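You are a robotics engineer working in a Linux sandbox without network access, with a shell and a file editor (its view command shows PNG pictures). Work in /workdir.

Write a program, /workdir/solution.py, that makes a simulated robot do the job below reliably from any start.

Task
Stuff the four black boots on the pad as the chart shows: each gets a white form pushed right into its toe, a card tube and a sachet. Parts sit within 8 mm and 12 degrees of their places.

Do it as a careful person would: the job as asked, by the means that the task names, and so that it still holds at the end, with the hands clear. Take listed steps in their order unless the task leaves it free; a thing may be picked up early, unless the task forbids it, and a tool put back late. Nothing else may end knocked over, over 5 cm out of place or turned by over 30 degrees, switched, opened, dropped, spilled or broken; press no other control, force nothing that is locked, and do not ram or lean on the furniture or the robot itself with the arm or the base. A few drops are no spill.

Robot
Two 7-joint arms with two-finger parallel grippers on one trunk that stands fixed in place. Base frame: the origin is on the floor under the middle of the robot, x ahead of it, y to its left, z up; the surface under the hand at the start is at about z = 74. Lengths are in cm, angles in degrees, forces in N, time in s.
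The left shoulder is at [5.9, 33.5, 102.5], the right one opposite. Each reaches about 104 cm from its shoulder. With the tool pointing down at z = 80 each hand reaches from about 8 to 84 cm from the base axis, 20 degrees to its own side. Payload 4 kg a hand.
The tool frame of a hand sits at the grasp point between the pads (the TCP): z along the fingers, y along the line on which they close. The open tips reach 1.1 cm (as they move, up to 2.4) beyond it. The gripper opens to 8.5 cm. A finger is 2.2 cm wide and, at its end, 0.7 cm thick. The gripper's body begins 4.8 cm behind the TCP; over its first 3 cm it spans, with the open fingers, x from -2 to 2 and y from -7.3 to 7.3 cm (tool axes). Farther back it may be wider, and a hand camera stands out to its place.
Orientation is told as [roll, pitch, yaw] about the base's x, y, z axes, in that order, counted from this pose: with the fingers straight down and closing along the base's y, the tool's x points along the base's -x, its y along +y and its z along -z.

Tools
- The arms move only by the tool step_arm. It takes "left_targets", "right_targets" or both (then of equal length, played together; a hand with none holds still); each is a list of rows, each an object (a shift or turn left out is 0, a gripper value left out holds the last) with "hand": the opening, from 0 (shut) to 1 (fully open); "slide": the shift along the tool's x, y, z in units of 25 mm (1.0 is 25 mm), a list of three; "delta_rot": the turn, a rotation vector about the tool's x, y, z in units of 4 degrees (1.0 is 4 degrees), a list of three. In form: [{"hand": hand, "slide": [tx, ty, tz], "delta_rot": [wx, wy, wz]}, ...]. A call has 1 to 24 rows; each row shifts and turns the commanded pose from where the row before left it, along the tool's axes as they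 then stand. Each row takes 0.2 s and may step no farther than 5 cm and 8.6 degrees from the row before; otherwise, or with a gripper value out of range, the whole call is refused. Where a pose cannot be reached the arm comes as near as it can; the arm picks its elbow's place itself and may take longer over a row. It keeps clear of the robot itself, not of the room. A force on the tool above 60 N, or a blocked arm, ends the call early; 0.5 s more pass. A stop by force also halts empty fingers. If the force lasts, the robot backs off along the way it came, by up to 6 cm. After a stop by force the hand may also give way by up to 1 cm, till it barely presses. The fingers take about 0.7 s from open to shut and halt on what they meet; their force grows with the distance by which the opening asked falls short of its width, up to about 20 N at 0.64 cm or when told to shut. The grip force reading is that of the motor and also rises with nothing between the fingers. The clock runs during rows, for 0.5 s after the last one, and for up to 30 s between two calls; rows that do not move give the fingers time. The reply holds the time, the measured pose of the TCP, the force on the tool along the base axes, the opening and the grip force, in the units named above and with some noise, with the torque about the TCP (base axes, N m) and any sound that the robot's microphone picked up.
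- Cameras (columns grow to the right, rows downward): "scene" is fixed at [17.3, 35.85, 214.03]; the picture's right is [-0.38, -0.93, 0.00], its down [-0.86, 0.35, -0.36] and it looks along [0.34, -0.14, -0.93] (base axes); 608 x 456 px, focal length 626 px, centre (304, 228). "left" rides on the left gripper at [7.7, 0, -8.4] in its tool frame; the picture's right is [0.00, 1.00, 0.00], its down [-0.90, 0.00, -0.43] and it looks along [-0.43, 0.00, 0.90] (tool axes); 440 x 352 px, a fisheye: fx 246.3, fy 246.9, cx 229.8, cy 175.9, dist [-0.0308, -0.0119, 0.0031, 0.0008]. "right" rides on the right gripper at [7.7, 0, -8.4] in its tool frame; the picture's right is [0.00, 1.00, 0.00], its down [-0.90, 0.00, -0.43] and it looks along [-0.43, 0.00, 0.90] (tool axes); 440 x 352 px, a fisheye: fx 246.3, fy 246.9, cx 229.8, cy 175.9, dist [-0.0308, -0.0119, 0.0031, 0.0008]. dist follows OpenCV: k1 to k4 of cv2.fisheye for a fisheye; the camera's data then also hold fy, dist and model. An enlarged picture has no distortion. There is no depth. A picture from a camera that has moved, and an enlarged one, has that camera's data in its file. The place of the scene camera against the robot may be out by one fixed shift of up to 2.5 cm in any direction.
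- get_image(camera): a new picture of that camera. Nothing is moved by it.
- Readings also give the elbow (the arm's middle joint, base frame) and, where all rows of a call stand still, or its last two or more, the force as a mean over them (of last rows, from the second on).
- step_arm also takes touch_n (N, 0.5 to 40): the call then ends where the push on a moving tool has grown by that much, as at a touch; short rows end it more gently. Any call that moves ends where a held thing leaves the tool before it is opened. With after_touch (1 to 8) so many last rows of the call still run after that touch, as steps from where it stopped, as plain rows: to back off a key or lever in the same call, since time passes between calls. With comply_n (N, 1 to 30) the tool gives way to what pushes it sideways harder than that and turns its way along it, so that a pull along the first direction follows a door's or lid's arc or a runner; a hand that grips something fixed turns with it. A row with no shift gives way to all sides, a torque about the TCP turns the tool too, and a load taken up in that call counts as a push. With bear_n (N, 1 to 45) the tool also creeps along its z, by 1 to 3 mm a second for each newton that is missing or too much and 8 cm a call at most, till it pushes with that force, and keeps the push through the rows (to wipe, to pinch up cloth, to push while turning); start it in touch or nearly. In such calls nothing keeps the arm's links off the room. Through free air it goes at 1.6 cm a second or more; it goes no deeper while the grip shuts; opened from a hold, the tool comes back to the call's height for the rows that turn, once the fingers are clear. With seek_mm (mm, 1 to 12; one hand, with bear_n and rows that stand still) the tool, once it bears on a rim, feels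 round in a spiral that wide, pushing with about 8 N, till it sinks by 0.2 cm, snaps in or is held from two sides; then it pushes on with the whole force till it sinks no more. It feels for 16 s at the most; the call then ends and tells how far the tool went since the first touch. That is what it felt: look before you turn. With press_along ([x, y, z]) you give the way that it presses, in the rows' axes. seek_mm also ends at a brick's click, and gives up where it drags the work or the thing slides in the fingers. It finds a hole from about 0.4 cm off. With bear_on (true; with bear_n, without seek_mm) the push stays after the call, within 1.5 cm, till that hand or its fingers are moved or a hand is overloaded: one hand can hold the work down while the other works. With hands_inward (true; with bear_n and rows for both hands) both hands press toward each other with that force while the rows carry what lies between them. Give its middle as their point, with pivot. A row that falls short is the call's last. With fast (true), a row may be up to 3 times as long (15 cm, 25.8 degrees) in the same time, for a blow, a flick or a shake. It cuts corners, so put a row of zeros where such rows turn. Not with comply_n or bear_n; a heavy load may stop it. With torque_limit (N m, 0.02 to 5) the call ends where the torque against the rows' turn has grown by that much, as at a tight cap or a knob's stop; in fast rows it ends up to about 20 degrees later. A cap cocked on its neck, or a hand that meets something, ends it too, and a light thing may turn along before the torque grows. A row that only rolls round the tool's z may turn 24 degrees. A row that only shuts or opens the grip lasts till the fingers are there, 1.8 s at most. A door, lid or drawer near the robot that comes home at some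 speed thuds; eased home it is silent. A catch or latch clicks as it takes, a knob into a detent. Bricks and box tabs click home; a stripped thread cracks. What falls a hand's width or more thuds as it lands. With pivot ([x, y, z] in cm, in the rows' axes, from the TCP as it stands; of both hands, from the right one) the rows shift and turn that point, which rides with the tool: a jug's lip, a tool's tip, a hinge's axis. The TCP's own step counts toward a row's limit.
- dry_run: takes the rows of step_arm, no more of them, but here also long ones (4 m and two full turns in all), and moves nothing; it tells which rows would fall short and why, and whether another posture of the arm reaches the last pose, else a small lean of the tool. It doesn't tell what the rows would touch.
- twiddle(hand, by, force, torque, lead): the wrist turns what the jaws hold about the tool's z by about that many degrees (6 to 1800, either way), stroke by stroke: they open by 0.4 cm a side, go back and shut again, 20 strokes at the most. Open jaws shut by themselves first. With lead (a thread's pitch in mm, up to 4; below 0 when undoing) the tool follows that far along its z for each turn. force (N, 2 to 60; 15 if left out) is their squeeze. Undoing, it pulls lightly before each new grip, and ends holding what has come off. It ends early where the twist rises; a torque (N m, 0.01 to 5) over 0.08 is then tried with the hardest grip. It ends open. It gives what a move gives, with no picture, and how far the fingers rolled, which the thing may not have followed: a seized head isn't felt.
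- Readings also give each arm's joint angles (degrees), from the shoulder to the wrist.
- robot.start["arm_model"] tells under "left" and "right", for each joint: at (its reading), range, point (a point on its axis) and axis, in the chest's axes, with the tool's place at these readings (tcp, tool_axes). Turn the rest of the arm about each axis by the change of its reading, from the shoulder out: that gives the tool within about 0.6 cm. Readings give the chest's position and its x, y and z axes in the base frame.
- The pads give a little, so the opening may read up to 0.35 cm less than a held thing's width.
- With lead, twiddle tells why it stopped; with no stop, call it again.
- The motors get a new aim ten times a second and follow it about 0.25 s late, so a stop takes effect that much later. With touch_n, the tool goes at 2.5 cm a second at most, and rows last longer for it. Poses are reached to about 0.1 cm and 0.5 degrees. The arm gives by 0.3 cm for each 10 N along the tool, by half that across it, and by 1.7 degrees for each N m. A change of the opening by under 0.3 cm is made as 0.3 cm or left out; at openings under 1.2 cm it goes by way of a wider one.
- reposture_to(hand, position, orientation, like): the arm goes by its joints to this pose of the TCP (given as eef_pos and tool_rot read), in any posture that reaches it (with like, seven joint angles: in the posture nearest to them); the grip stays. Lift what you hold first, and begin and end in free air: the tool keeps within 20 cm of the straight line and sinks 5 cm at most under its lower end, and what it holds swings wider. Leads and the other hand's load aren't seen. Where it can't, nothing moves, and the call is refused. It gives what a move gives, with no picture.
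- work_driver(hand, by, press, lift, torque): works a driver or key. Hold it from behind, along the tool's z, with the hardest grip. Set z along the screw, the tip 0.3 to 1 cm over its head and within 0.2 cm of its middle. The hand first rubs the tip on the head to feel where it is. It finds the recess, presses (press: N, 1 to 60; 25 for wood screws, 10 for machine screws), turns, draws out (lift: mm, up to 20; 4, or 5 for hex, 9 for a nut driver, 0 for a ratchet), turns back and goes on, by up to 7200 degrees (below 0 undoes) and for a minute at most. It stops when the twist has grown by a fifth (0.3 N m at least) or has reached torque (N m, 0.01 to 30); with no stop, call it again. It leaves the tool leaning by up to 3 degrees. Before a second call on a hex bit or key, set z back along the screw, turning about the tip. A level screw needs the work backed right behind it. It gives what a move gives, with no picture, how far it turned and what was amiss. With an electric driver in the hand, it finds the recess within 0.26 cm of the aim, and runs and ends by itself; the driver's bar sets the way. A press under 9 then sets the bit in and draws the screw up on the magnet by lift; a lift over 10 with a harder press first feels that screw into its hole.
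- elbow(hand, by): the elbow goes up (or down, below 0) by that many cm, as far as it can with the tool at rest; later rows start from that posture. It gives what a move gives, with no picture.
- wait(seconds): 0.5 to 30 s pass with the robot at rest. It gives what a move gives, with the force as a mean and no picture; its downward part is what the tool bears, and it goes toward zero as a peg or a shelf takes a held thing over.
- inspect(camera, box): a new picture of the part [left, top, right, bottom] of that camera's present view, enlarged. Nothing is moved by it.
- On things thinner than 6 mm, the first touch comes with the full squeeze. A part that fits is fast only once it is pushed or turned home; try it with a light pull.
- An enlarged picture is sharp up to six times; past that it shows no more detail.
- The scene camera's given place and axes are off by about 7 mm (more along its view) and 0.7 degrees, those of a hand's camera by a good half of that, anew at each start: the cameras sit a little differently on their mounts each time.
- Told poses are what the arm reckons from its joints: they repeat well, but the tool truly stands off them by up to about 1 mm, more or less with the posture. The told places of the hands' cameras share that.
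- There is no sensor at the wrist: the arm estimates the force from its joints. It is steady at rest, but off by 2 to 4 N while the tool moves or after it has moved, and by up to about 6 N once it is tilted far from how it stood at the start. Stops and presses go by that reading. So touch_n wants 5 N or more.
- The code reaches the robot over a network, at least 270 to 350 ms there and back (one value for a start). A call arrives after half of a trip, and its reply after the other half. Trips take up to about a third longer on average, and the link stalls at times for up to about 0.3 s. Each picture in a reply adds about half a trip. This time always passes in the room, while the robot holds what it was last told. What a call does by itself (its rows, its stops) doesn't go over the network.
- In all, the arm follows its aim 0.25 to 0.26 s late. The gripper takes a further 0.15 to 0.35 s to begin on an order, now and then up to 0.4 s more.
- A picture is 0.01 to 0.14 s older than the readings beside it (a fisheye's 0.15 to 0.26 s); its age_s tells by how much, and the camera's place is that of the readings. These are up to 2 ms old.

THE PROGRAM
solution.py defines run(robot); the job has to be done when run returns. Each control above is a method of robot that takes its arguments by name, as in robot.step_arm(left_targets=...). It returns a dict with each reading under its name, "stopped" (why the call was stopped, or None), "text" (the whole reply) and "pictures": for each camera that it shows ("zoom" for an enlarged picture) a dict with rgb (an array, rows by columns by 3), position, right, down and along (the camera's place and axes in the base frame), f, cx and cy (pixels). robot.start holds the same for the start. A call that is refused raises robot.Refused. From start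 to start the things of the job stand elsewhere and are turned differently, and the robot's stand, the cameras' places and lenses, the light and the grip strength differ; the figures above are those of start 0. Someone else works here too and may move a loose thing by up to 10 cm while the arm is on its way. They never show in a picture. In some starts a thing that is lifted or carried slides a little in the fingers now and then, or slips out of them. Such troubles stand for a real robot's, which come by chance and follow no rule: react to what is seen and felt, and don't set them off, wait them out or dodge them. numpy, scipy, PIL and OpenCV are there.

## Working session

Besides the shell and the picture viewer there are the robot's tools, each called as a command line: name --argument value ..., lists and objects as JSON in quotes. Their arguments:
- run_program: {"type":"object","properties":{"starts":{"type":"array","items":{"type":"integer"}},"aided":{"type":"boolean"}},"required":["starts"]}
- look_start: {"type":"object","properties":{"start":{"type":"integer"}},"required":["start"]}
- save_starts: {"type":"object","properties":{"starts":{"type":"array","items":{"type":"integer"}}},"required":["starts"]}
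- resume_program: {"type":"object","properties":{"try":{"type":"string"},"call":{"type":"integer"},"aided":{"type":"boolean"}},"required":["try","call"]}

Start 0 reads:
t: 0.0
left_eef_pos: [43.64, 14.72, 108.53]
left_tool_rot: [0.0, 0.0, 0.1]
left_ft_force: [0.0, 0.0, 0.0]
left_wrist_torque: [0.0, 0.0, 0.0]
left_finger_gap: 8.52
left_finger_force: 0.1
left_joint angles: [-10.7, 22.5, -54.6, 80.9, 18.2, 85.8, 136.7]
left_elbow: [21.18, 36.7, 141.6]
right_eef_pos: [49.29, -22.81, 106.48]
right_tool_rot: [0.0, 0.0, 0.0]
right_ft_force: [0.0, 0.0, 0.0]
right_wrist_torque: [0.0, 0.0, 0.0]
right_finger_gap: 8.52
right_finger_force: 0.0
right_joint angles: [-24.1, 30.4, -63.1, 79.0, 26.9, 86.5, 142.7]
right_elbow: [24.6, -42.32, 139.1]
chest position: [-0.0, 0.0, 102.49]
chest axes: [[1.0, -0.0002, 0.0], [0.0002, 1.0, 0.0], [0.0, 0.0, 1.0]]
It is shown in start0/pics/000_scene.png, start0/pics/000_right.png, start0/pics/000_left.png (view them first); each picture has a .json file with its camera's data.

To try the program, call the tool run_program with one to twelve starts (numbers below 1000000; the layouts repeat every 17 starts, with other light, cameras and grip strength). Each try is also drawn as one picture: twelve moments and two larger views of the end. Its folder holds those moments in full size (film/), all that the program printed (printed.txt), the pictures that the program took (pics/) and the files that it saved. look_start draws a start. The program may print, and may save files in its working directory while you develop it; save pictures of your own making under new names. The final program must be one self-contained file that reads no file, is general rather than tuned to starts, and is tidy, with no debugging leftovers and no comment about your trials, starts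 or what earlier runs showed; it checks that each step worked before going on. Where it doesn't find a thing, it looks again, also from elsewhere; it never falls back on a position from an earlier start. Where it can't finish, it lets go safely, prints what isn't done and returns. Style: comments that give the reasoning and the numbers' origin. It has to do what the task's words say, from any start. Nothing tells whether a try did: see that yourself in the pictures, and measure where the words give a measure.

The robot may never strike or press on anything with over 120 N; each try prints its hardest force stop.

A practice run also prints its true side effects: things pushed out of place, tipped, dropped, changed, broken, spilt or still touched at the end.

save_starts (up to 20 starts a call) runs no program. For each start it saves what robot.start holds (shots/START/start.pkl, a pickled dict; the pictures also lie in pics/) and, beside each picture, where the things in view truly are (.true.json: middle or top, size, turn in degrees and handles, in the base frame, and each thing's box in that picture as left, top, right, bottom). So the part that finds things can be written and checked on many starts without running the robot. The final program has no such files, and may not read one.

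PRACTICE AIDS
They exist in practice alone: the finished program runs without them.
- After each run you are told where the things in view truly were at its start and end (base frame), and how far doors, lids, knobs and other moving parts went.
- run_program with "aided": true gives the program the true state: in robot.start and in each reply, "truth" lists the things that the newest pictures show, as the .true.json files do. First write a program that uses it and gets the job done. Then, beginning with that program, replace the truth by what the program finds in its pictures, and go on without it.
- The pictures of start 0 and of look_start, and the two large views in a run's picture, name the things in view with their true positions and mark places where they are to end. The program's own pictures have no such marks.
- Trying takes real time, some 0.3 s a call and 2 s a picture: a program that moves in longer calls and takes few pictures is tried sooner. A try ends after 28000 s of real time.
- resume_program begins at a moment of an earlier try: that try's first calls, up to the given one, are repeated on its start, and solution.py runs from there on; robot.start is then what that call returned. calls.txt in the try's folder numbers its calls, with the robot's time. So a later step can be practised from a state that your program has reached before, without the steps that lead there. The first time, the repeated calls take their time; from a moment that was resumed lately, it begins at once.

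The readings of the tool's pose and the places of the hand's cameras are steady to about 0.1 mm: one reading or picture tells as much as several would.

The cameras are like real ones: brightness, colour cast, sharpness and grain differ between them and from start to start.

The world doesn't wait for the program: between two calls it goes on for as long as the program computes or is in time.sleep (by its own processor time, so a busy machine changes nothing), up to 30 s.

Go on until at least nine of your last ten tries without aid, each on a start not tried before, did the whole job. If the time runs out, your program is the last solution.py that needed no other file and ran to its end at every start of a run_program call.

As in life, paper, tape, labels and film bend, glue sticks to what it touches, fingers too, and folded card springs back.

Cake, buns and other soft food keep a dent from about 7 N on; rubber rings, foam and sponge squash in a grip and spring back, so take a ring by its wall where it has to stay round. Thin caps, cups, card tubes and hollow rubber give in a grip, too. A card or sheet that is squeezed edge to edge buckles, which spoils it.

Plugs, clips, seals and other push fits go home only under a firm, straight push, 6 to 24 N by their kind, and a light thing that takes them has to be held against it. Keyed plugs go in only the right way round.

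```bash
cd /workdir; ls -laR . | head -50; for f in start0/pics/*.json; do echo $f; cat $f; echo; done; nproc; free -g; python3 -c "import cv2, numpy, scipy; print(cv2.__version__, numpy.__version__, scipy.__version__)"
```

```text
.:
total 16
drwxr-xr-x  4 agent agent 4096 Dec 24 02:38 .
drwxr-xr-x 22 root  root  4096 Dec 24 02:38 ..
drwxr-xr-x  2 agent agent 4096 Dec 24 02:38 pics
drwxr-xr-x  3 agent agent 4096 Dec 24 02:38 start0

./pics:
total 8
drwxr-xr-x 2 agent agent 4096 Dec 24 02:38 .
drwxr-xr-x 4 agent agent 4096 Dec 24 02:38 ..

./start0:
total 12
drwxr-xr-x 3 agent agent 4096 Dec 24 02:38 .
drwxr-xr-x 4 agent agent 4096 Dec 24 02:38 ..
drwxr-xr-x 2 agent agent 4096 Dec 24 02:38 pics

./start0/pics:
total 924
drwxr-xr-x 2 agent agent   4096 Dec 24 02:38 .
drwxr-xr-x 3 agent agent   4096 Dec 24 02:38 ..
-rw-r--r-- 1 agent agent    270 Jan  1  1970 000_left.json
-rw-r--r-- 1 agent agent 234052 Jan  1  1970 000_left.png
-rw-r--r-- 1 agent agent    270 Jan  1  1970 000_right.json
-rw-r--r-- 1 agent agent 249806 Jan  1  1970 000_right.png
-rw-r--r-- 1 agent agent    193 Jan  1  1970 000_scene.json
-rw-r--r-- 1 agent agent 436995 Jan  1  1970 000_scene.png
start0/pics/000_left.json
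{"position": [35.97, 14.73, 116.85], "right": [-0.0016, 1.0, -0.0013], "down": [0.9023, 0.0021, 0.431], "along": [0.431, -0.0005, -0.9023], "f": 246.3, "cx": 229.8, "cy": 175.9, "fy": 246.9, "dist": [-0.0308, -0.0119, 0.0031, 0.0008], "model": "fisheye", "age_s": 0.193}
start0/pics/000_right.json
{"position": [41.63, -22.99, 114.87], "right": [0.0006, 1.0, -0.0006], "down": [0.902, -0.0003, 0.4318], "along": [0.4318, -0.0008, -0.902], "f": 246.3, "cx": 229.8, "cy": 175.9, "fy": 246.9, "dist": [-0.0308, -0.0119, 0.0031, 0.0008], "model": "fisheye", "age_s": 0.18}
start0/pics/000_scene.json
{"position": [17.3, 35.85, 214.03], "right": [-0.3775, -0.926, 0.0], "down": [-0.8626, 0.3516, -0.3636], "along": [0.3367, -0.1373, -0.9315], "f": 626.4, "cx": 304.0, "cy": 228.0, "age_s": 0.1}
2
               total        used        free      shared  buff/cache   available
Mem:               3           0           3           0           0           3
Swap:              0           0           0
4.12.0 2.3.5 1.16.1
```

View /workdir/start0/pics/000_scene.png

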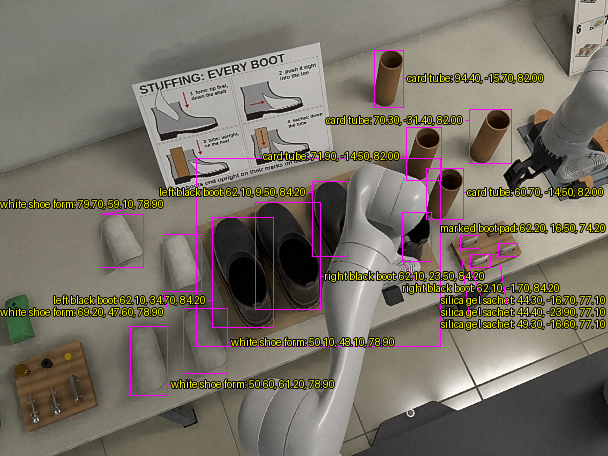

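View /workdir/start0/pics/000_right.png

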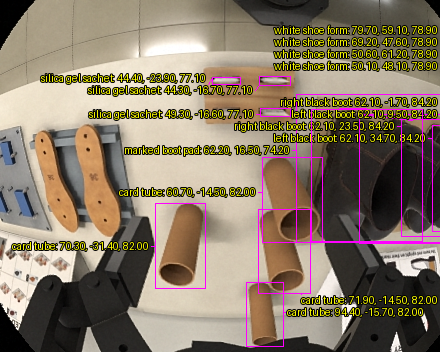

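View /workdir/start0/pics/000_left.png

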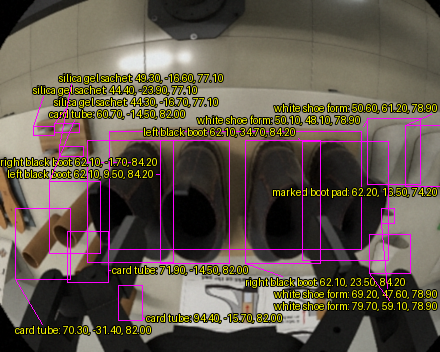

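save_starts --starts '[0,1,2,3,4,5,6,7,8,9,10,11,12,13,14,15,16]'

```text
shots/0: start.pkl, pics/000_scene.true.json, pics/000_right.true.json, pics/000_left.true.json
shots/1: start.pkl, pics/000_scene.true.json, pics/000_right.true.json, pics/000_left.true.json
shots/2: start.pkl, pics/000_scene.true.json, pics/000_right.true.json, pics/000_left.true.json
shots/3: start.pkl, pics/000_scene.true.json, pics/000_right.true.json, pics/000_left.true.json
shots/4: start.pkl, pics/000_scene.true.json, pics/000_right.true.json, pics/000_left.true.json
shots/5: start.pkl, pics/000_scene.true.json, pics/000_right.true.json, pics/000_left.true.json
shots/6: start.pkl, pics/000_scene.true.json, pics/000_right.true.json, pics/000_left.true.json
shots/7: start.pkl, pics/000_scene.true.json, pics/000_right.true.json, pics/000_left.true.json
shots/8: start.pkl, pics/000_scene.true.json, pics/000_right.true.json, pics/000_left.true.json
shots/9: start.pkl, pics/000_scene.true.json, pics/000_right.true.json, pics/000_left.true.json
shots/10: start.pkl, pics/000_scene.true.json, pics/000_right.true.json, pics/000_left.true.json
shots/11: start.pkl, pics/000_scene.true.json, pics/000_right.true.json, pics/000_left.true.json
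shots/12: start.pkl, pics/000_scene.true.json, pics/000_right.true.json, pics/000_left.true.json
shots/13: start.pkl, pics/000_scene.true.json, pics/000_right.true.json, pics/000_left.true.json
shots/14: start.pkl, pics/000_scene.true.json, pics/000_right.true.json, pics/000_left.true.json
shots/15: start.pkl, pics/000_scene.true.json, pics/000_right.true.json, pics/000_left.true.json
shots/16: start.pkl, pics/000_scene.true.json, pics/000_right.true.json, pics/000_left.true.json
```

```bash
cd /workdir; ls -la shots/0 shots/0/pics; cat shots/0/pics/000_scene.true.json; echo; python3 -c "
import pickle
d=pickle.load(open('shots/0/start.pkl','rb'))
for k,v in d.items():
    if k=='pictures':
        for c,p in v.items(): print(c,{kk:(vv.shape if hasattr(vv,'shape') and kk=='rgb' else vv) for kk,vv in p.items()})
    else: print(k,':',v)
"
```

```text
shots/0:
total 1740
drwxr-xr-x  3 agent agent    4096 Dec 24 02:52 .
drwxr-xr-x 19 agent agent    4096 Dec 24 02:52 ..
drwxr-xr-x  2 agent agent    4096 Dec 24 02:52 pics
-rw-r--r--  1 agent agent 1765853 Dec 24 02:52 start.pkl

shots/0/pics:
total 884
drwxr-xr-x 2 agent agent   4096 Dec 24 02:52 .
drwxr-xr-x 3 agent agent   4096 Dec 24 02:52 ..
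-rw-r--r-- 1 agent agent    270 Jan  1  1970 000_left.json
-rw-r--r-- 1 agent agent 213588 Jan  1  1970 000_left.png
-rw-r--r-- 1 agent agent   2672 Jan  1  1970 000_left.true.json
-rw-r--r-- 1 agent agent    270 Jan  1  1970 000_right.json
-rw-r--r-- 1 agent agent 229331 Jan  1  1970 000_right.png
-rw-r--r-- 1 agent agent   2678 Jan  1  1970 000_right.true.json
-rw-r--r-- 1 agent agent    193 Jan  1  1970 000_scene.json
-rw-r--r-- 1 agent agent 424081 Jan  1  1970 000_scene.png
-rw-r--r-- 1 agent agent   2682 Jan  1  1970 000_scene.true.json
{"time_s": 0.0, "things": [{"name": "marked boot pad", "centre": [62.2, 16.5, 74.2], "size": [50.0, 31.0, 0.4], "yaw": -90.0, "tilt": 0, "foot_top_z": [74.0, 74.4], "box": [196, 158, 440, 346]}, {"name": "left black boot", "centre": [62.1, 34.7, 84.2], "size": [26.9, 10.3, 19.7], "yaw": 0.0, "tilt": 0, "foot_top_z": [74.4, 94.1], "box": [212, 217, 273, 327]}, {"name": "right black boot", "centre": [62.1, 23.5, 84.2], "size": [26.9, 10.3, 19.7], "yaw": 0.0, "tilt": 0, "foot_top_z": [74.4, 94.1], "box": [255, 202, 320, 309]}, {"name": "left black boot", "centre": [62.1, 9.5, 84.2], "size": [26.9, 10.3, 19.7], "yaw": 0.0, "tilt": 0, "foot_top_z": [74.4, 94.1], "box": [312, 181, 347, 256]}, {"name": "right black boot", "centre": [62.1, -1.7, 84.2], "size": [26.9, 10.3, 19.7], "yaw": 0.0, "tilt": 0, "foot_top_z": [74.4, 94.1], "box": [402, 212, 431, 261]}, {"name": "white shoe form", "centre": [50.1, 48.1, 78.9], "size": [15.5, 6.9, 10.0], "yaw": 3.0, "tilt": 3, "foot_top_z": [73.4, 84.3], "box": [183, 308, 227, 373]}, {"name": "card tube", "centre": [60.7, -14.5, 82.0], "size": [5.6, 5.6, 16.0], "yaw": 77.0, "tilt": 0, "foot_top_z": [74.0, 90.0], "box": [426, 168, 463, 219]}, {"name": "silica gel sachet", "centre": [44.3, -16.7, 77.1],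 "size": [4.0, 0.8, 5.2], "yaw": -89.0, "tilt": 0, "foot_top_z": [74.5, 79.7], "box": [470, 254, 490, 267]}, {"name": "white shoe form", "centre": [50.6, 61.2, 78.9], "size": [15.5, 6.9, 10.0], "yaw": -5.0, "tilt": 3, "foot_top_z": [73.4, 84.3], "box": [130, 326, 167, 395]}, {"name": "card tube", "centre": [70.3, -31.4, 82.0], "size": [5.6, 5.6, 16.0], "yaw": -39.0, "tilt": 0, "foot_top_z": [74.0, 90.0], "box": [469, 109, 511, 163]}, {"name": "silica gel sachet", "centre": [44.4, -23.9, 77.1], "size": [4.0, 0.8, 5.2], "yaw": -89.0, "tilt": 0, "foot_top_z": [74.5, 79.7], "box": [498, 243, 517, 256]}, {"name": "white shoe form", "centre": [69.2, 47.6, 78.9], "size": [15.5, 6.9, 10.0], "yaw": -1.0, "tilt": 3, "foot_top_z": [73.4, 84.3], "box": [163, 234, 201, 291]}, {"name": "card tube", "centre": [71.9, -14.5, 82.0], "size": [5.6, 5.6, 16.0], "yaw": 111.0, "tilt": 0, "foot_top_z": [74.0, 90.0], "box": [406, 127, 441, 180]}, {"name": "silica gel sachet", "centre": [49.3, -16.6, 77.1], "size": [4.0, 0.8, 5.2], "yaw": -89.0, "tilt": 0, "foot_top_z": [74.5, 79.7], "box": [460, 235, 479, 248]}, {"name": "white shoe form", "centre": [79.7, 59.1, 78.9], "size": [15.5, 6.9, 10.0], "yaw": 7.0, "tilt": 3, "foot_top_z": [73.4, 84.3], "box": [101, 214, 143, 267]}, {"name": "card tube", "centre": [94.4, -15.7, 82.0], "size": [5.6, 5.6, 16.0], "yaw": 95.0, "tilt": 0, "foot_top_z": [74.0, 90.0], "box": [374, 50, 403, 107]}]}
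stopped : None
text : t: 0.0
left_eef_pos: [43.64, 14.72, 108.53]
left_tool_rot: [0.0, 0.0, 0.1]
left_ft_force: [0.0, 0.0, 0.0]
left_wrist_torque: [0.0, 0.0, 0.0]
left_finger_gap: 8.52
left_finger_force: 0.1
left_joint angles: [-10.7, 22.5, -54.6, 80.9, 18.2, 85.8, 136.7]
left_elbow: [21.18, 36.7, 141.6]
right_eef_pos: [49.29, -22.81, 106.48]
right_tool_rot: [0.0, 0.0, 0.0]
right_ft_force: [0.0, 0.0, 0.0]
right_wrist_torque: [0.0, 0.0, 0.0]
right_finger_gap: 8.52
right_finger_force: 0.0
right_joint angles: [-24.1, 30.4, -63.1, 79.0, 26.9, 86.5, 142.7]
right_elbow: [24.6, -42.32, 139.1]
chest position: [-0.0, 0.0, 102.49]
chest axes: [[1.0, -0.0002, 0.0], [0.0002, 1.0, 0.0], [0.0, 0.0, 1.0]]
t : 0.0
left_eef_pos : [43.64, 14.72, 108.53]
left_tool_rot : [0.0, 0.0, 0.1]
left_ft_force : [0.0, 0.0, 0.0]
left_wrist_torque : [0.0, 0.0, 0.0]
left_finger_gap : 8.52
left_finger_force : 0.1
left_joint angles : [-10.7, 22.5, -54.6, 80.9, 18.2, 85.8, 136.7]
left_elbow : [21.18, 36.7, 141.6]
right_eef_pos : [49.29, -22.81, 106.48]
right_tool_rot : [0.0, 0.0, 0.0]
right_ft_force : [0.0, 0.0, 0.0]
right_wrist_torque : [0.0, 0.0, 0.0]
right_finger_gap : 8.52
right_finger_force : 0.0
right_joint angles : [-24.1, 30.4, -63.1, 79.0, 26.9, 86.5, 142.7]
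right_elbow : [24.6, -42.32, 139.1]
chest position : [-0.0, 0.0, 102.49]
chest axes : [[1.0, -0.0002, 0.0], [0.0002, 1.0, 0.0], [0.0, 0.0, 1.0]]
scene {'position': array([ 17.3 ,  35.85, 214.03]), 'right': array([-0.3775, -0.926 ,  0.    ]), 'down': array([-0.8626,  0.3516, -0.3636]), 'along': array([ 0.3367, -0.1373, -0.9315]), 'f': 626.4, 'cx': 304.0, 'cy': 228.0, 'age_s': 0.1, 'rgb': (456, 608, 3)}
right {'position': array([ 41.63, -22.99, 114.87]), 'right': array([ 6.e-04,  1.e+00, -6.e-04]), 'down': array([ 9.020e-01, -3.000e-04,  4.318e-01]), 'along': array([ 4.318e-01, -8.000e-04, -9.020e-01]), 'f': 246.3, 'cx': 229.8, 'cy': 175.9, 'fy': 246.9, 'dist': array([-0.0308, -0.0119,  0.0031,  0.0008]), 'model': 'fisheye', 'age_s': 0.18, 'rgb': (352, 440, 3)}
left {'position': array([ 35.97,  14.73, 116.85]), 'right': array([-0.0016,  1.    , -0.0013]), 'down': array([0.9023, 0.0021, 0.431 ]), 'along': array([ 4.310e-01, -5.000e-04, -9.023e-01]), 'f': 246.3, 'cx': 229.8, 'cy': 175.9, 'fy': 246.9, 'dist': array([-0.0308, -0.0119,  0.0031,  0.0008]), 'model': 'fisheye', 'age_s': 0.193, 'rgb': (352, 440, 3)}
arm_model : {'left': {'at': [-10.66, 22.49, -54.65, 80.91, 18.21, 85.81, 136.7], 'range': [[-175.0, 175.0], [-126.0, 126.0], [-175.0, 175.0], [2.0, 145.0], [-175.0, 175.0], [-117.0, 117.0], [-175.0, 175.0]], 'point': [[6.0, 33.0, -12.84], [5.9, 33.53, 0.0], [13.69, 35.64, 19.44], [21.2, 36.68, 39.08], [35.95, 22.0, 37.76], [43.64, 14.76, 36.99], [43.63, 14.73, 20.25]], 'axis': [[0.0, 0.0, -1.0], [-0.185, 0.9827, 0.0], [0.3759, 0.0708, 0.924], [0.6335, 0.708, -0.312], [0.7272, -0.6826, -0.0725], [0.6844, 0.7291, -0.0003], [0.0002, -0.0006, -1.0]], 'slides': [False, False, False, False, False, False, False], 'tcp': [43.63, 14.73, 6.04], 'tool_axes': [[-1.0, -0.0019, -0.0002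], [-0.0019, 1.0, -0.0006], [0.0002, -0.0006, -1.0]]}, 'right': {'at': [-24.08, 30.42, -63.13, 79.04, 26.92, 86.46, 142.75], 'range': [[-175.0, 175.0], [-126.0, 126.0], [-175.0, 175.0], [2.0, 145.0], [-175.0, 175.0], [-117.0, 117.0], [-175.0, 175.0]], 'point': [[6.0, -33.0, -12.84], [5.78, -33.49, 0.0], [15.25, -38.42, 18.14], [24.64, -42.3, 36.57], [40.87, -29.25, 35.59], [49.28, -22.83, 34.95], [49.28, -22.81, 18.2]], 'axis': [[0.0, 0.0, 1.0], [0.4079, 0.913, 0.0], [-0.4623, 0.2066, -0.8623], [-0.5179, 0.7265, 0.4517], [-0.7945, -0.6042, 0.0607], [-0.6053, 0.796, -0.0002], [-0.0009, -0.0004, 1.0]], 'slides': [False, False, False, False, False, False, False], 'tcp': [49.3, -22.81, 4.0], 'tool_axes': [[-1.0, 0.0, -0.0009], [0.0, 1.0, 0.0004], [0.0009, 0.0004, -1.0]]}}
```

```bash
cd /workdir; mkdir -p v; python3 -c "
import cv2, numpy as np
ims=[cv2.imread(f'shots/{i}/pics/000_scene.png') for i in range(17)]
cv2.imwrite('v/s0.png',cv2.resize(ims[0],None,fx=2.5,fy=2.5,interpolation=cv2.INTER_CUBIC))
for k in range(3):
    sub=ims[1+k*6:7+k*6]
    while len(sub)<6: sub.append(np.zeros_like(ims[0]))
    cv2.imwrite(f'v/m{k}.png',np.vstack([np.hstack(sub[:3]),np.hstack(sub[3:])]))
"
python3 - <<'E'
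import json,pickle
for i in range(17):
    seen={}
    for c in ['scene','left','right']:
        for t in json.load(open(f'/workdir/shots/{i}/pics/000_{c}.true.json'))['things']:
            seen[(t['name'],tuple(t['centre']))]=t
    d=pickle.load(open(f'/workdir/shots/{i}/start.pkl','rb'))
    print('START',i,d['left_eef_pos'],d['left_tool_rot'],d['right_eef_pos'],d['right_tool_rot'],d['chest position'],d['pictures']['scene']['position'])
    for k in sorted(seen):
        t=seen[k]; print('   ',t['name'],t['centre'],t['size'],t['yaw'],t['tilt'],{a:b for a,b in t.items() if a not in('name','centre','size','yaw','tilt','box','foot_top_z')} or '')
E
```

```text
START 0 [43.64, 14.72, 108.53] [0.0, 0.0, 0.1] [49.29, -22.81, 106.48] [0.0, 0.0, 0.0] [-0.0, 0.0, 102.49] [ 17.3   35.85 214.03]
    card tube [60.7, -14.5, 82.0] [5.6, 5.6, 16.0] 77.0 0 
    card tube [70.3, -31.4, 82.0] [5.6, 5.6, 16.0] -39.0 0 
    card tube [71.9, -14.5, 82.0] [5.6, 5.6, 16.0] 111.0 0 
    card tube [94.4, -15.7, 82.0] [5.6, 5.6, 16.0] 95.0 0 
    left black boot [62.1, 9.5, 84.2] [26.9, 10.3, 19.7] 0.0 0 
    left black boot [62.1, 34.7, 84.2] [26.9, 10.3, 19.7] 0.0 0 
    marked boot pad [62.2, 16.5, 74.2] [50.0, 31.0, 0.4] -90.0 0 
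    right black boot [62.1, -1.7, 84.2] [26.9, 10.3, 19.7] 0.0 0 
    right black boot [62.1, 23.5, 84.2] [26.9, 10.3, 19.7] 0.0 0 
    silica gel sachet [44.3, -16.7, 77.1] [4.0, 0.8, 5.2] -89.0 0 
    silica gel sachet [44.4, -23.9, 77.1] [4.0, 0.8, 5.2] -89.0 0 
    silica gel sachet [49.3, -16.6, 77.1] [4.0, 0.8, 5.2] -89.0 0 
    white shoe form [50.1, 48.1, 78.9] [15.5, 6.9, 10.0] 3.0 3 
    white shoe form [50.6, 61.2, 78.9] [15.5, 6.9, 10.0] -5.0 3 
    white shoe form [69.2, 47.6, 78.9] [15.5, 6.9, 10.0] -1.0 3 
    white shoe form [79.7, 59.1, 78.9] [15.5, 6.9, 10.0] 7.0 3 
START 1 [42.88, 16.67, 108.1] [-0.1, 0.0, 0.1] [49.4, -22.74, 101.87] [0.2, -0.1, -0.2] [-0.01, -0.01, 102.48] [  9.19  33.76 220.09]
    card tube [49.7, -7.9, 82.0] [5.6, 5.6, 16.0] -117.0 0 
    card tube [61.5, -8.0, 82.0] [5.6, 5.6, 16.0] -68.0 0 
    card tube [70.1, -25.4, 82.0] [5.6, 5.6, 16.0] -46.0 0 
    card tube [72.5, -12.2, 82.0] [5.6, 5.6, 16.0] 126.0 0 
    left black boot [53.7, 19.7, 84.2] [26.9, 10.3, 19.7] -1.0 0 
    left black boot [54.0, 44.9, 84.2] [26.9, 10.3, 19.7] -1.0 0 
    marked boot pad [53.9, 26.7, 74.2] [50.0, 31.0, 0.4] -91.0 0 
    right black boot [53.6, 8.5, 84.2] [26.9, 10.3, 19.7] -1.0 0 
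    right black boot [53.9, 33.7, 84.2] [26.9, 10.3, 19.7] -1.0 0 
    silica gel sachet [35.5, -14.9, 77.1] [4.0, 0.8, 5.2] -92.0 0 
    silica gel sachet [35.8, -7.7, 77.1] [4.0, 0.8, 5.2] -92.0 0 
    silica gel sachet [40.7, -7.9, 77.1] [4.0, 0.8, 5.2] -92.0 0 
    white shoe form [41.2, 73.1, 78.9] [15.5, 6.9, 10.0] -19.0 3 
    white shoe form [41.8, 58.9, 78.9] [15.5, 6.9, 10.0] -2.0 3 
    white shoe form [62.5, 58.8, 78.9] [15.5, 6.9, 10.0] 1.0 3 
    white shoe form [64.9, 69.8, 78.9] [15.5, 6.9, 10.0] 19.0 3 
START 2 [45.18, 8.62, 104.28] [0.1, 0.0, 0.1] [50.6, -37.08, 102.65] [0.0, -0.1, 0.0] [0.0, 0.0, 102.5] [  3.65   1.56 147.11]
    card tube [53.7, -36.7, 82.0] [5.6, 5.6, 16.0] -65.0 0 
    card tube [56.0, -20.3, 82.0] [5.6, 5.6, 16.0] -129.0 0 
    card tube [62.8, -29.7, 82.0] [5.6, 5.6, 16.0] 161.0 0 
    card tube [66.3, -17.5, 82.0] [5.6, 5.6, 16.0] -128.0 0 
    left black boot [51.5, 9.2, 84.2] [26.9, 10.3, 19.7] -4.0 0 
    left black boot [53.5, 34.3, 84.2] [26.9, 10.3, 19.7] -4.0 0 
    marked boot pad [52.2, 16.2, 74.2] [50.0, 31.0, 0.4] -94.0 0 
    right black boot [50.7, -2.0, 84.2] [26.9, 10.3, 19.7] -4.0 0 
    right black boot [52.6, 23.2, 84.2] [26.9, 10.3, 19.7] -4.0 0 
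    silica gel sachet [42.3, -16.2, 77.1] [4.0, 0.8, 5.2] -89.0 0 
    silica gel sachet [42.4, -23.3, 77.1] [4.0, 0.8, 5.2] -89.0 0 
    silica gel sachet [47.3, -16.1, 77.1] [4.0, 0.8, 5.2] -89.0 0 
    white shoe form [40.5, 48.5, 78.9] [15.5, 6.9, 10.0] -7.0 3 
    white shoe form [42.0, 58.7, 78.9] [15.5, 6.9, 10.0] -5.0 3 
    white shoe form [62.5, 48.4, 78.9] [15.5, 6.9, 10.0] -6.0 3 
    white shoe form [65.4, 62.1, 78.9] [15.5, 6.9, 10.0] 16.0 3 
START 3 [44.71, 10.63, 107.83] [0.0, 0.0, -0.1] [49.67, -22.23, 101.52] [0.0, -0.2, -0.2] [0.01, -0.01, 102.46] [ 27.91  17.05 184.21]
    card tube [54.2, -16.6, 82.0] [5.6, 5.6, 16.0] -111.0 0 
    card tube [63.4, -31.1, 82.0] [5.6, 5.6, 16.0] -89.0 0 
    card tube [71.7, -10.7, 82.0] [5.6, 5.6, 16.0] 166.0 0 
    card tube [73.7, -20.0, 82.0] [5.6, 5.6, 16.0] 107.0 0 
    left black boot [49.3, 33.8, 84.2] [26.9, 10.3, 19.7] 2.0 0 
    left black boot [50.0, 8.6, 84.2] [26.9, 10.3, 19.7] 2.0 0 
    marked boot pad [49.9, 15.7, 74.2] [50.0, 31.0, 0.4] -88.0 0 
    right black boot [49.6, 22.7, 84.2] [26.9, 10.3, 19.7] 2.0 0 
    right black boot [50.3, -2.5, 84.2] [26.9, 10.3, 19.7] 2.0 0 
    silica gel sachet [38.0, -25.0, 77.1] [4.0, 0.8, 5.2] -102.0 0 
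    silica gel sachet [39.4, -17.9, 77.1] [4.0, 0.8, 5.2] -102.0 0 
    silica gel sachet [44.3, -18.9, 77.1] [4.0, 0.8, 5.2] -102.0 0 
    white shoe form [42.0, 47.6, 78.9] [15.5, 6.9, 10.0] 7.0 3 
    white shoe form [42.4, 62.3, 78.9] [15.5, 6.9, 10.0] -1.0 3 
    white shoe form [65.0, 47.4, 78.9] [15.5, 6.9, 10.0] -2.0 3 
    white shoe form [68.8, 60.9, 78.9] [15.5, 6.9, 10.0] 4.0 3 
START 4 [51.15, 18.41, 103.49] [0.0, 0.0, 0.0] [49.02, -23.48, 100.39] [0.0, -0.1, 0.0] [-0.0, -0.0, 102.49] [ 25.77  21.67 185.02]
    card tube [51.8, -14.0, 82.0] [5.6, 5.6, 16.0] -74.0 0 
    card tube [54.9, -26.0, 82.0] [5.6, 5.6, 16.0] 41.0 0 
    card tube [60.2, -8.5, 82.0] [5.6, 5.6, 16.0] 77.0 0 
    card tube [73.5, -14.4, 82.0] [5.6, 5.6, 16.0] -43.0 0 
    left black boot [48.1, 40.4, 84.2] [26.9, 10.3, 19.7] 1.0 0 
    left black boot [48.4, 15.2, 84.2] [26.9, 10.3, 19.7] 1.0 0 
    marked boot pad [48.4, 22.3, 74.2] [50.0, 31.0, 0.4] -89.0 0 
    right black boot [48.3, 29.3, 84.2] [26.9, 10.3, 19.7] 1.0 0 
    right black boot [48.6, 4.1, 84.2] [26.9, 10.3, 19.7] 1.0 0 
    silica gel sachet [29.6, -11.7, 77.1] [4.0, 0.8, 5.2] -78.0 0 
    silica gel sachet [31.0, -18.8, 77.1] [4.0, 0.8, 5.2] -78.0 0 
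    silica gel sachet [34.4, -10.7, 77.1] [4.0, 0.8, 5.2] -78.0 0 
    white shoe form [34.6, 53.0, 78.9] [15.5, 6.9, 10.0] 3.0 3 
    white shoe form [36.8, 63.8, 78.9] [15.5, 6.9, 10.0] -9.0 3 
    white shoe form [55.4, 53.1, 78.9] [15.5, 6.9, 10.0] -2.0 3 
    white shoe form [67.6, 63.1, 78.9] [15.5, 6.9, 10.0] -1.0 3 
START 5 [51.71, 16.65, 104.3] [0.0, 0.0, -0.1] [46.85, -27.57, 108.06] [0.0, 0.0, 0.0] [0.01, 0.02, 102.48] [ 18.61 -63.1  197.56]
    card tube [61.9, -38.5, 82.0] [5.6, 5.6, 16.0] 13.0 0 
    card tube [64.0, -23.1, 82.0] [5.6, 5.6, 16.0] -104.0 0 
    card tube [80.6, -16.3, 82.0] [5.6, 5.6, 16.0] -4.0 0 
    card tube [82.4, -28.1, 82.0] [5.6, 5.6, 16.0] -163.0 0 
    left black boot [56.9, 4.8, 84.2] [26.9, 10.3, 19.7] -2.0 0 
    left black boot [57.8, 30.0, 84.2] [26.9, 10.3, 19.7] -2.0 0 
    marked boot pad [57.2, 11.8, 74.2] [50.0, 31.0, 0.4] -92.0 0 
    right black boot [56.5, -6.3, 84.2] [26.9, 10.3, 19.7] -2.0 0 
    right black boot [57.4, 18.8, 84.2] [26.9, 10.3, 19.7] -2.0 0 
    silica gel sachet [50.1, -19.1, 77.1] [4.0, 0.8, 5.2] -90.0 0 
    silica gel sachet [50.2, -26.3, 77.1] [4.0, 0.8, 5.2] -90.0 0 
    silica gel sachet [55.1, -19.0, 77.1] [4.0, 0.8, 5.2] -90.0 0 
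    white shoe form [46.2, 57.1, 78.9] [15.5, 6.9, 10.0] 3.0 3 
    white shoe form [46.9, 43.0, 78.9] [15.5, 6.9, 10.0] 3.0 3 
    white shoe form [66.2, 44.3, 78.9] [15.5, 6.9, 10.0] 0.0 3 
    white shoe form [67.5, 55.0, 78.9] [15.5, 6.9, 10.0] -3.0 3 
START 6 [53.16, 11.14, 99.82] [0.0, 0.0, 0.0] [41.35, -20.13, 107.61] [0.0, 0.0, 0.1] [0.01, -0.0, 102.47] [ 12.39 -62.75 192.39]
    card tube [47.7, -31.9, 82.0] [5.6, 5.6, 16.0] -139.0 0 
    card tube [55.3, -17.4, 82.0] [5.6, 5.6, 16.0] 152.0 0 
    card tube [66.0, -29.5, 82.0] [5.6, 5.6, 16.0] -71.0 0 
    card tube [67.2, -13.8, 82.0] [5.6, 5.6, 16.0] 19.0 0 
    left black boot [53.1, 34.9, 84.2] [26.9, 10.3, 19.7] 1.0 0 
    left black boot [53.7, 9.7, 84.2] [26.9, 10.3, 19.7] 1.0 0 
    marked boot pad [53.6, 16.8, 74.2] [50.0, 31.0, 0.4] -89.0 0 
    right black boot [53.4, 23.8, 84.2] [26.9, 10.3, 19.7] 1.0 0 
    right black boot [54.0, -1.4, 84.2] [26.9, 10.3, 19.7] 1.0 0 
    silica gel sachet [35.8, -21.6, 77.1] [4.0, 0.8, 5.2] -99.0 0 
    silica gel sachet [37.0, -14.5, 77.1] [4.0, 0.8, 5.2] -99.0 0 
    silica gel sachet [41.9, -15.3, 77.1] [4.0, 0.8, 5.2] -99.0 0 
    white shoe form [40.1, 48.2, 78.9] [15.5, 6.9, 10.0] 3.0 3 
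    white shoe form [41.2, 59.7, 78.9] [15.5, 6.9, 10.0] -2.0 3 
    white shoe form [62.3, 48.9, 78.9] [15.5, 6.9, 10.0] 3.0 3 
    white shoe form [66.8, 59.1, 78.9] [15.5, 6.9, 10.0] 10.0 3 
START 7 [51.6, 17.04, 99.52] [0.0, 0.0, -0.1] [42.92, -16.48, 106.35] [0.0, 0.1, -0.1] [-0.0, 0.01, 102.47] [ 26.83 -53.32 195.79]
    card tube [63.0, -28.2, 82.0] [5.6, 5.6, 16.0] -94.0 0 
    card tube [72.6, -15.3, 82.0] [5.6, 5.6, 16.0] -163.0 0 
    card tube [82.4, -20.7, 82.0] [5.6, 5.6, 16.0] -158.0 0 
    card tube [83.2, -11.9, 82.0] [5.6, 5.6, 16.0] 82.0 0 
    left black boot [59.3, 35.3, 84.2] [26.9, 10.3, 19.7] 0.0 0 
    left black boot [59.5, 10.1, 84.2] [26.9, 10.3, 19.7] 0.0 0 
    marked boot pad [59.5, 17.1, 74.2] [50.0, 31.0, 0.4] -90.0 0 
    right black boot [59.4, 24.1, 84.2] [26.9, 10.3, 19.7] 0.0 0 
    right black boot [59.6, -1.1, 84.2] [26.9, 10.3, 19.7] 0.0 0 
    silica gel sachet [48.0, -18.3, 77.1] [4.0, 0.8, 5.2] -76.0 0 
    silica gel sachet [49.8, -25.2, 77.1] [4.0, 0.8, 5.2] -76.0 0 
    silica gel sachet [52.8, -17.0, 77.1] [4.0, 0.8, 5.2] -76.0 0 
    white shoe form [51.3, 48.3, 78.9] [15.5, 6.9, 10.0] 1.0 3 
    white shoe form [52.1, 58.5, 78.9] [15.5, 6.9, 10.0] -7.0 3 
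    white shoe form [71.7, 47.2, 78.9] [15.5, 6.9, 10.0] 0.0 3 
    white shoe form [72.8, 61.0, 78.9] [15.5, 6.9, 10.0] 6.0 3 
START 8 [49.74, 21.92, 105.04] [0.0, -0.1, 0.0] [50.37, -20.37, 104.47] [0.0, 0.0, 0.0] [-0.0, 0.0, 102.48] [ 15.73  20.37 215.39]
    card tube [60.2, -24.5, 82.0] [5.6, 5.6, 16.0] -81.0 0 
    card tube [60.9, -11.5, 82.0] [5.6, 5.6, 16.0] -163.0 0 
    card tube [78.4, -19.4, 82.0] [5.6, 5.6, 16.0] -69.0 0 
    card tube [85.5, -3.2, 82.0] [5.6, 5.6, 16.0] -133.0 0 
    left black boot [57.1, 14.5, 84.2] [26.9, 10.3, 19.7] 0.0 0 
    left black boot [57.1, 39.7, 84.2] [26.9, 10.3, 19.7] 0.0 0 
    marked boot pad [57.2, 21.5, 74.2] [50.0, 31.0, 0.4] -90.0 0 
    right black boot [57.1, 3.3, 84.2] [26.9, 10.3, 19.7] 0.0 0 
    right black boot [57.1, 28.5, 84.2] [26.9, 10.3, 19.7] 0.0 0 
    silica gel sachet [42.1, -15.9, 77.1] [4.0, 0.8, 5.2] -85.0 0 
    silica gel sachet [42.7, -23.1, 77.1] [4.0, 0.8, 5.2] -85.0 0 
    silica gel sachet [47.1, -15.5, 77.1] [4.0, 0.8, 5.2] -85.0 0 
    white shoe form [45.5, 63.5, 78.9] [15.5, 6.9, 10.0] -16.0 3 
    white shoe form [45.7, 51.8, 78.9] [15.5, 6.9, 10.0] -1.0 3 
    white shoe form [64.0, 64.3, 78.9] [15.5, 6.9, 10.0] -4.0 3 
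    white shoe form [67.6, 53.9, 78.9] [15.5, 6.9, 10.0] 2.0 3 
START 9 [43.54, 14.72, 105.77] [0.1, 0.1, -0.3] [48.29, -24.96, 107.98] [0.0, -0.1, -0.1] [0.01, 0.0, 102.49] [ 11.34  42.95 214.76]
    card tube [63.4, -23.3, 82.0] [5.6, 5.6, 16.0] 99.0 0 
    card tube [66.6, -11.9, 82.0] [5.6, 5.6, 16.0] -79.0 0 
    card tube [77.6, -4.5, 82.0] [5.6, 5.6, 16.0] 178.0 0 
    card tube [81.2, -13.4, 82.0] [5.6, 5.6, 16.0] -50.0 0 
    left black boot [52.9, 39.9, 84.2] [26.9, 10.3, 19.7] 3.0 0 
    left black boot [54.1, 14.8, 84.2] [26.9, 10.3, 19.7] 3.0 0 
    marked boot pad [53.9, 21.8, 74.2] [50.0, 31.0, 0.4] -87.0 0 
    right black boot [53.5, 28.8, 84.2] [26.9, 10.3, 19.7] 3.0 0 
    right black boot [54.6, 3.6, 84.2] [26.9, 10.3, 19.7] 3.0 0 
    silica gel sachet [42.0, -13.1, 77.1] [4.0, 0.8, 5.2] -60.0 0 
    silica gel sachet [45.5, -19.3, 77.1] [4.0, 0.8, 5.2] -60.0 0 
    silica gel sachet [46.3, -10.6, 77.1] [4.0, 0.8, 5.2] -60.0 0 
    white shoe form [46.1, 67.1, 78.9] [15.5, 6.9, 10.0] 2.0 3 
    white shoe form [46.7, 53.0, 78.9] [15.5, 6.9, 10.0] -1.0 3 
    white shoe form [66.4, 68.1, 78.9] [15.5, 6.9, 10.0] 24.0 3 
    white shoe form [68.4, 53.7, 78.9] [15.5, 6.9, 10.0] 1.0 3 
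START 10 [50.69, 19.57, 101.98] [0.0, 0.0, 0.0] [43.28, -15.48, 108.38] [0.0, 0.0, 0.0] [0.0, 0.01, 102.49] [ 14.69  52.23 216.33]
    card tube [46.7, -27.0, 82.0] [5.6, 5.6, 16.0] 95.0 0 
    card tube [48.9, -6.9, 82.0] [5.6, 5.6, 16.0] 105.0 0 
    card tube [56.9, -16.2, 82.0] [5.6, 5.6, 16.0] 41.0 0 
    card tube [66.5, -4.1, 82.0] [5.6, 5.6, 16.0] 151.0 0 
    left black boot [47.1, 19.5, 84.2] [26.9, 10.3, 19.7] 0.0 0 
    left black boot [47.1, 44.7, 84.2] [26.9, 10.3, 19.7] 0.0 0 
    marked boot pad [47.2, 26.5, 74.2] [50.0, 31.0, 0.4] -90.0 0 
    right black boot [47.1, 8.3, 84.2] [26.9, 10.3, 19.7] 0.0 0 
    right black boot [47.1, 33.5, 84.2] [26.9, 10.3, 19.7] 0.0 0 
    silica gel sachet [33.8, -17.0, 77.1] [4.0, 0.8, 5.2] -100.0 0 
    silica gel sachet [35.0, -9.9, 77.1] [4.0, 0.8, 5.2] -100.0 0 
    silica gel sachet [39.9, -10.8, 77.1] [4.0, 0.8, 5.2] -100.0 0 
    white shoe form [36.6, 58.4, 78.9] [15.5, 6.9, 10.0] 1.0 3 
    white shoe form [37.5, 69.4, 78.9] [15.5, 6.9, 10.0] 4.0 3 
    white shoe form [57.0, 70.0, 78.9] [15.5, 6.9, 10.0] -18.0 3 
    white shoe form [57.8, 58.8, 78.9] [15.5, 6.9, 10.0] -3.0 3 
START 11 [45.16, 8.73, 107.85] [0.0, 0.0, 0.0] [45.84, -29.2, 103.89] [0.0, 0.0, 0.0] [0.01, -0.0, 102.5] [  6.85  38.88 213.79]
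    card tube [54.2, -19.6, 82.0] [5.6, 5.6, 16.0] -83.0 0 
    card tube [62.2, -36.2, 82.0] [5.6, 5.6, 16.0] -24.0 0 
    card tube [62.8, -12.4, 82.0] [5.6, 5.6, 16.0] -137.0 0 
    card tube [63.0, -21.1, 82.0] [5.6, 5.6, 16.0] -173.0 0 
    left black boot [54.9, 9.5, 84.2] [26.9, 10.3, 19.7] 0.0 0 
    left black boot [54.9, 34.7, 84.2] [26.9, 10.3, 19.7] 0.0 0 
    marked boot pad [55.0, 16.5, 74.2] [50.0, 31.0, 0.4] -90.0 0 
    right black boot [54.9, -1.6, 84.2] [26.9, 10.3, 19.7] 0.0 0 
    right black boot [54.9, 23.6, 84.2] [26.9, 10.3, 19.7] 0.0 0 
    silica gel sachet [39.1, -23.8, 77.1] [4.0, 0.8, 5.2] -101.0 0 
    silica gel sachet [40.5, -16.7, 77.1] [4.0, 0.8, 5.2] -101.0 0 
    silica gel sachet [45.4, -17.7, 77.1] [4.0, 0.8, 5.2] -101.0 0 
    white shoe form [41.5, 59.6, 78.9] [15.5, 6.9, 10.0] -7.0 3 
    white shoe form [42.1, 48.4, 78.9] [15.5, 6.9, 10.0] -3.0 3 
    white shoe form [62.5, 47.0, 78.9] [15.5, 6.9, 10.0] -4.0 3 
    white shoe form [62.7, 58.4, 78.9] [15.5, 6.9, 10.0] -5.0 3 
START 12 [52.38, 14.43, 102.11] [0.0, -0.1, 0.0] [48.77, -39.16, 103.95] [-0.1, -0.1, 0.0] [-0.01, -0.0, 102.48] [ 25.07   1.46 186.4 ]
    card tube [48.9, -27.8, 82.0] [5.6, 5.6, 16.0] -29.0 0 
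    card tube [55.2, -37.5, 82.0] [5.6, 5.6, 16.0] -30.0 0 
    card tube [58.8, -21.5, 82.0] [5.6, 5.6, 16.0] -115.0 0 
    card tube [74.2, -15.1, 82.0] [5.6, 5.6, 16.0] 80.0 0 
    left black boot [46.0, 5.3, 84.2] [26.9, 10.3, 19.7] 0.0 0 
    left black boot [46.0, 30.5, 84.2] [26.9, 10.3, 19.7] 0.0 0 
    marked boot pad [46.1, 12.3, 74.2] [50.0, 31.0, 0.4] -90.0 0 
    right black boot [46.0, 19.3, 84.2] [26.9, 10.3, 19.7] 0.0 0 
    right black boot [46.1, -5.9, 84.2] [26.9, 10.3, 19.7] 0.0 0 
    silica gel sachet [33.8, -26.8, 77.1] [4.0, 0.8, 5.2] -99.0 0 
    silica gel sachet [35.0, -19.7, 77.1] [4.0, 0.8, 5.2] -99.0 0 
    silica gel sachet [39.9, -20.5, 77.1] [4.0, 0.8, 5.2] -99.0 0 
    white shoe form [35.8, 54.9, 78.9] [15.5, 6.9, 10.0] -16.0 3 
    white shoe form [37.4, 42.6, 78.9] [15.5, 6.9, 10.0] 1.0 3 
    white shoe form [55.4, 43.0, 78.9] [15.5, 6.9, 10.0] 3.0 3 
    white shoe form [60.1, 55.6, 78.9] [15.5, 6.9, 10.0] -8.0 3 
START 13 [51.49, 17.52, 103.89] [0.0, -0.1, 0.0] [48.63, -24.32, 98.62] [0.0, 0.0, 0.0] [-0.0, 0.0, 102.48] [ 10.39  23.88 217.57]
    card tube [61.6, -32.4, 82.0] [5.6, 5.6, 16.0] -7.0 0 
    card tube [64.7, -13.0, 82.0] [5.6, 5.6, 16.0] 173.0 0 
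    card tube [78.8, -26.7, 82.0] [5.6, 5.6, 16.0] 1.0 0 
    card tube [83.6, -12.7, 82.0] [5.6, 5.6, 16.0] -150.0 0 
    left black boot [61.9, 13.4, 84.2] [26.9, 10.3, 19.7] -6.0 0 
    left black boot [64.3, 38.5, 84.2] [26.9, 10.3, 19.7] -6.0 0 
    marked boot pad [62.7, 20.4, 74.2] [50.0, 31.0, 0.4] -96.0 0 
    right black boot [60.9, 2.3, 84.2] [26.9, 10.3, 19.7] -6.0 0 
    right black boot [63.3, 27.4, 84.2] [26.9, 10.3, 19.7] -6.0 0 
    silica gel sachet [48.4, -13.1, 77.1] [4.0, 0.8, 5.2] -85.0 0 
    silica gel sachet [49.0, -20.3, 77.1] [4.0, 0.8, 5.2] -85.0 0 
    silica gel sachet [53.4, -12.7, 77.1] [4.0, 0.8, 5.2] -85.0 0 
    white shoe form [50.4, 61.8, 78.9] [15.5, 6.9, 10.0] -2.0 3 
    white shoe form [50.9, 52.6, 78.9] [15.5, 6.9, 10.0] 2.0 3 
    white shoe form [68.9, 68.4, 78.9] [15.5, 6.9, 10.0] 33.0 3 
    white shoe form [71.7, 53.3, 78.9] [15.5, 6.9, 10.0] -8.0 3 
START 14 [46.29, 28.54, 104.3] [-0.2, 0.1, 0.2] [51.1, -18.58, 100.49] [-0.1, -0.1, 0.0] [-0.0, -0.01, 102.48] [ 18.43 -28.14 167.13]
    card tube [48.0, -21.8, 82.0] [5.6, 5.6, 16.0] -1.0 0 
    card tube [51.5, -6.6, 82.0] [5.6, 5.6, 16.0] -69.0 0 
    card tube [65.3, -4.3, 82.0] [5.6, 5.6, 16.0] -170.0 0 
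    card tube [78.4, 1.9, 82.0] [5.6, 5.6, 16.0] 159.0 0 
    left black boot [48.6, 45.2, 84.2] [26.9, 10.3, 19.7] 0.0 0 
    left black boot [48.7, 20.0, 84.2] [26.9, 10.3, 19.7] 0.0 0 
    marked boot pad [48.7, 27.0, 74.2] [50.0, 31.0, 0.4] -90.0 0 
    right black boot [48.6, 34.1, 84.2] [26.9, 10.3, 19.7] 0.0 0 
    right black boot [48.7, 8.9, 84.2] [26.9, 10.3, 19.7] 0.0 0 
    silica gel sachet [34.0, -11.3, 77.1] [4.0, 0.8, 5.2] -95.0 0 
    silica gel sachet [34.6, -4.1, 77.1] [4.0, 0.8, 5.2] -95.0 0 
    silica gel sachet [39.6, -4.5, 77.1] [4.0, 0.8, 5.2] -95.0 0 
    white shoe form [35.7, 57.8, 78.9] [15.5, 6.9, 10.0] 0.0 3 
    white shoe form [35.9, 72.5, 78.9] [15.5, 6.9, 10.0] 1.0 3 
    white shoe form [56.3, 58.3, 78.9] [15.5, 6.9, 10.0] -4.0 3 
    white shoe form [62.2, 70.7, 78.9] [15.5, 6.9, 10.0] 9.0 3 
START 15 [49.66, 22.0, 98.3] [0.0, -0.1, 0.0] [42.82, -16.92, 107.13] [0.1, -0.2, -0.1] [0.0, -0.0, 102.49] [  5.69  31.56 216.22]
    card tube [47.8, -24.2, 82.0] [5.6, 5.6, 16.0] 28.0 0 
    card tube [58.7, -12.1, 82.0] [5.6, 5.6, 16.0] -122.0 0 
    card tube [65.9, -28.6, 82.0] [5.6, 5.6, 16.0] 87.0 0 
    card tube [71.8, -4.6, 82.0] [5.6, 5.6, 16.0] -73.0 0 
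    left black boot [50.7, 40.5, 84.2] [26.9, 10.3, 19.7] 1.0 0 
    left black boot [51.0, 15.3, 84.2] [26.9, 10.3, 19.7] 1.0 0 
    marked boot pad [51.0, 22.4, 74.2] [50.0, 31.0, 0.4] -89.0 0 
    right black boot [50.9, 29.4, 84.2] [26.9, 10.3, 19.7] 1.0 0 
    right black boot [51.2, 4.2, 84.2] [26.9, 10.3, 19.7] 1.0 0 
    silica gel sachet [34.0, -15.1, 77.1] [4.0, 0.8, 5.2] -92.0 0 
    silica gel sachet [34.2, -7.9, 77.1] [4.0, 0.8, 5.2] -92.0 0 
    silica gel sachet [39.2, -8.0, 77.1] [4.0, 0.8, 5.2] -92.0 0 
    white shoe form [40.4, 62.8, 78.9] [15.5, 6.9, 10.0] 1.0 3 
    white shoe form [43.1, 52.8, 78.9] [15.5, 6.9, 10.0] 1.0 3 
    white shoe form [61.2, 65.5, 78.9] [15.5, 6.9, 10.0] -26.0 3 
    white shoe form [68.0, 53.3, 78.9] [15.5, 6.9, 10.0] 2.0 3 
START 16 [52.52, 13.95, 103.16] [-0.1, 0.0, 0.0] [50.6, -19.94, 101.41] [0.0, -0.1, -0.1] [0.0, -0.02, 102.48] [  4.59   3.11 148.82]
    card tube [60.5, -30.2, 82.0] [5.6, 5.6, 16.0] 170.0 0 
    card tube [65.9, -13.8, 82.0] [5.6, 5.6, 16.0] -68.0 0 
    card tube [78.8, -11.0, 82.0] [5.6, 5.6, 16.0] 14.0 0 
    card tube [87.8, -24.0, 82.0] [5.6, 5.6, 16.0] 34.0 0 
    left black boot [64.6, 14.0, 84.2] [26.9, 10.3, 19.7] 0.0 0 
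    left black boot [64.6, 39.2, 84.2] [26.9, 10.3, 19.7] 0.0 0 
    marked boot pad [64.7, 21.0, 74.2] [50.0, 31.0, 0.4] -90.0 0 
    right black boot [64.6, 2.8, 84.2] [26.9, 10.3, 19.7] 0.0 0 
    right black boot [64.6, 28.0, 84.2] [26.9, 10.3, 19.7] 0.0 0 
    silica gel sachet [49.3, -11.7, 77.1] [4.0, 0.8, 5.2] -85.0 0 
    silica gel sachet [49.9, -18.8, 77.1] [4.0, 0.8, 5.2] -85.0 0 
    silica gel sachet [54.2, -11.2, 77.1] [4.0, 0.8, 5.2] -85.0 0 
    white shoe form [50.9, 65.6, 78.9] [15.5, 6.9, 10.0] -4.0 3 
    white shoe form [51.0, 51.2, 78.9] [15.5, 6.9, 10.0] 1.0 3 
    white shoe form [68.8, 63.2, 78.9] [15.5, 6.9, 10.0] 1.0 3 
    white shoe form [74.1, 52.2, 78.9] [15.5, 6.9, 10.0] -7.0 3 
```

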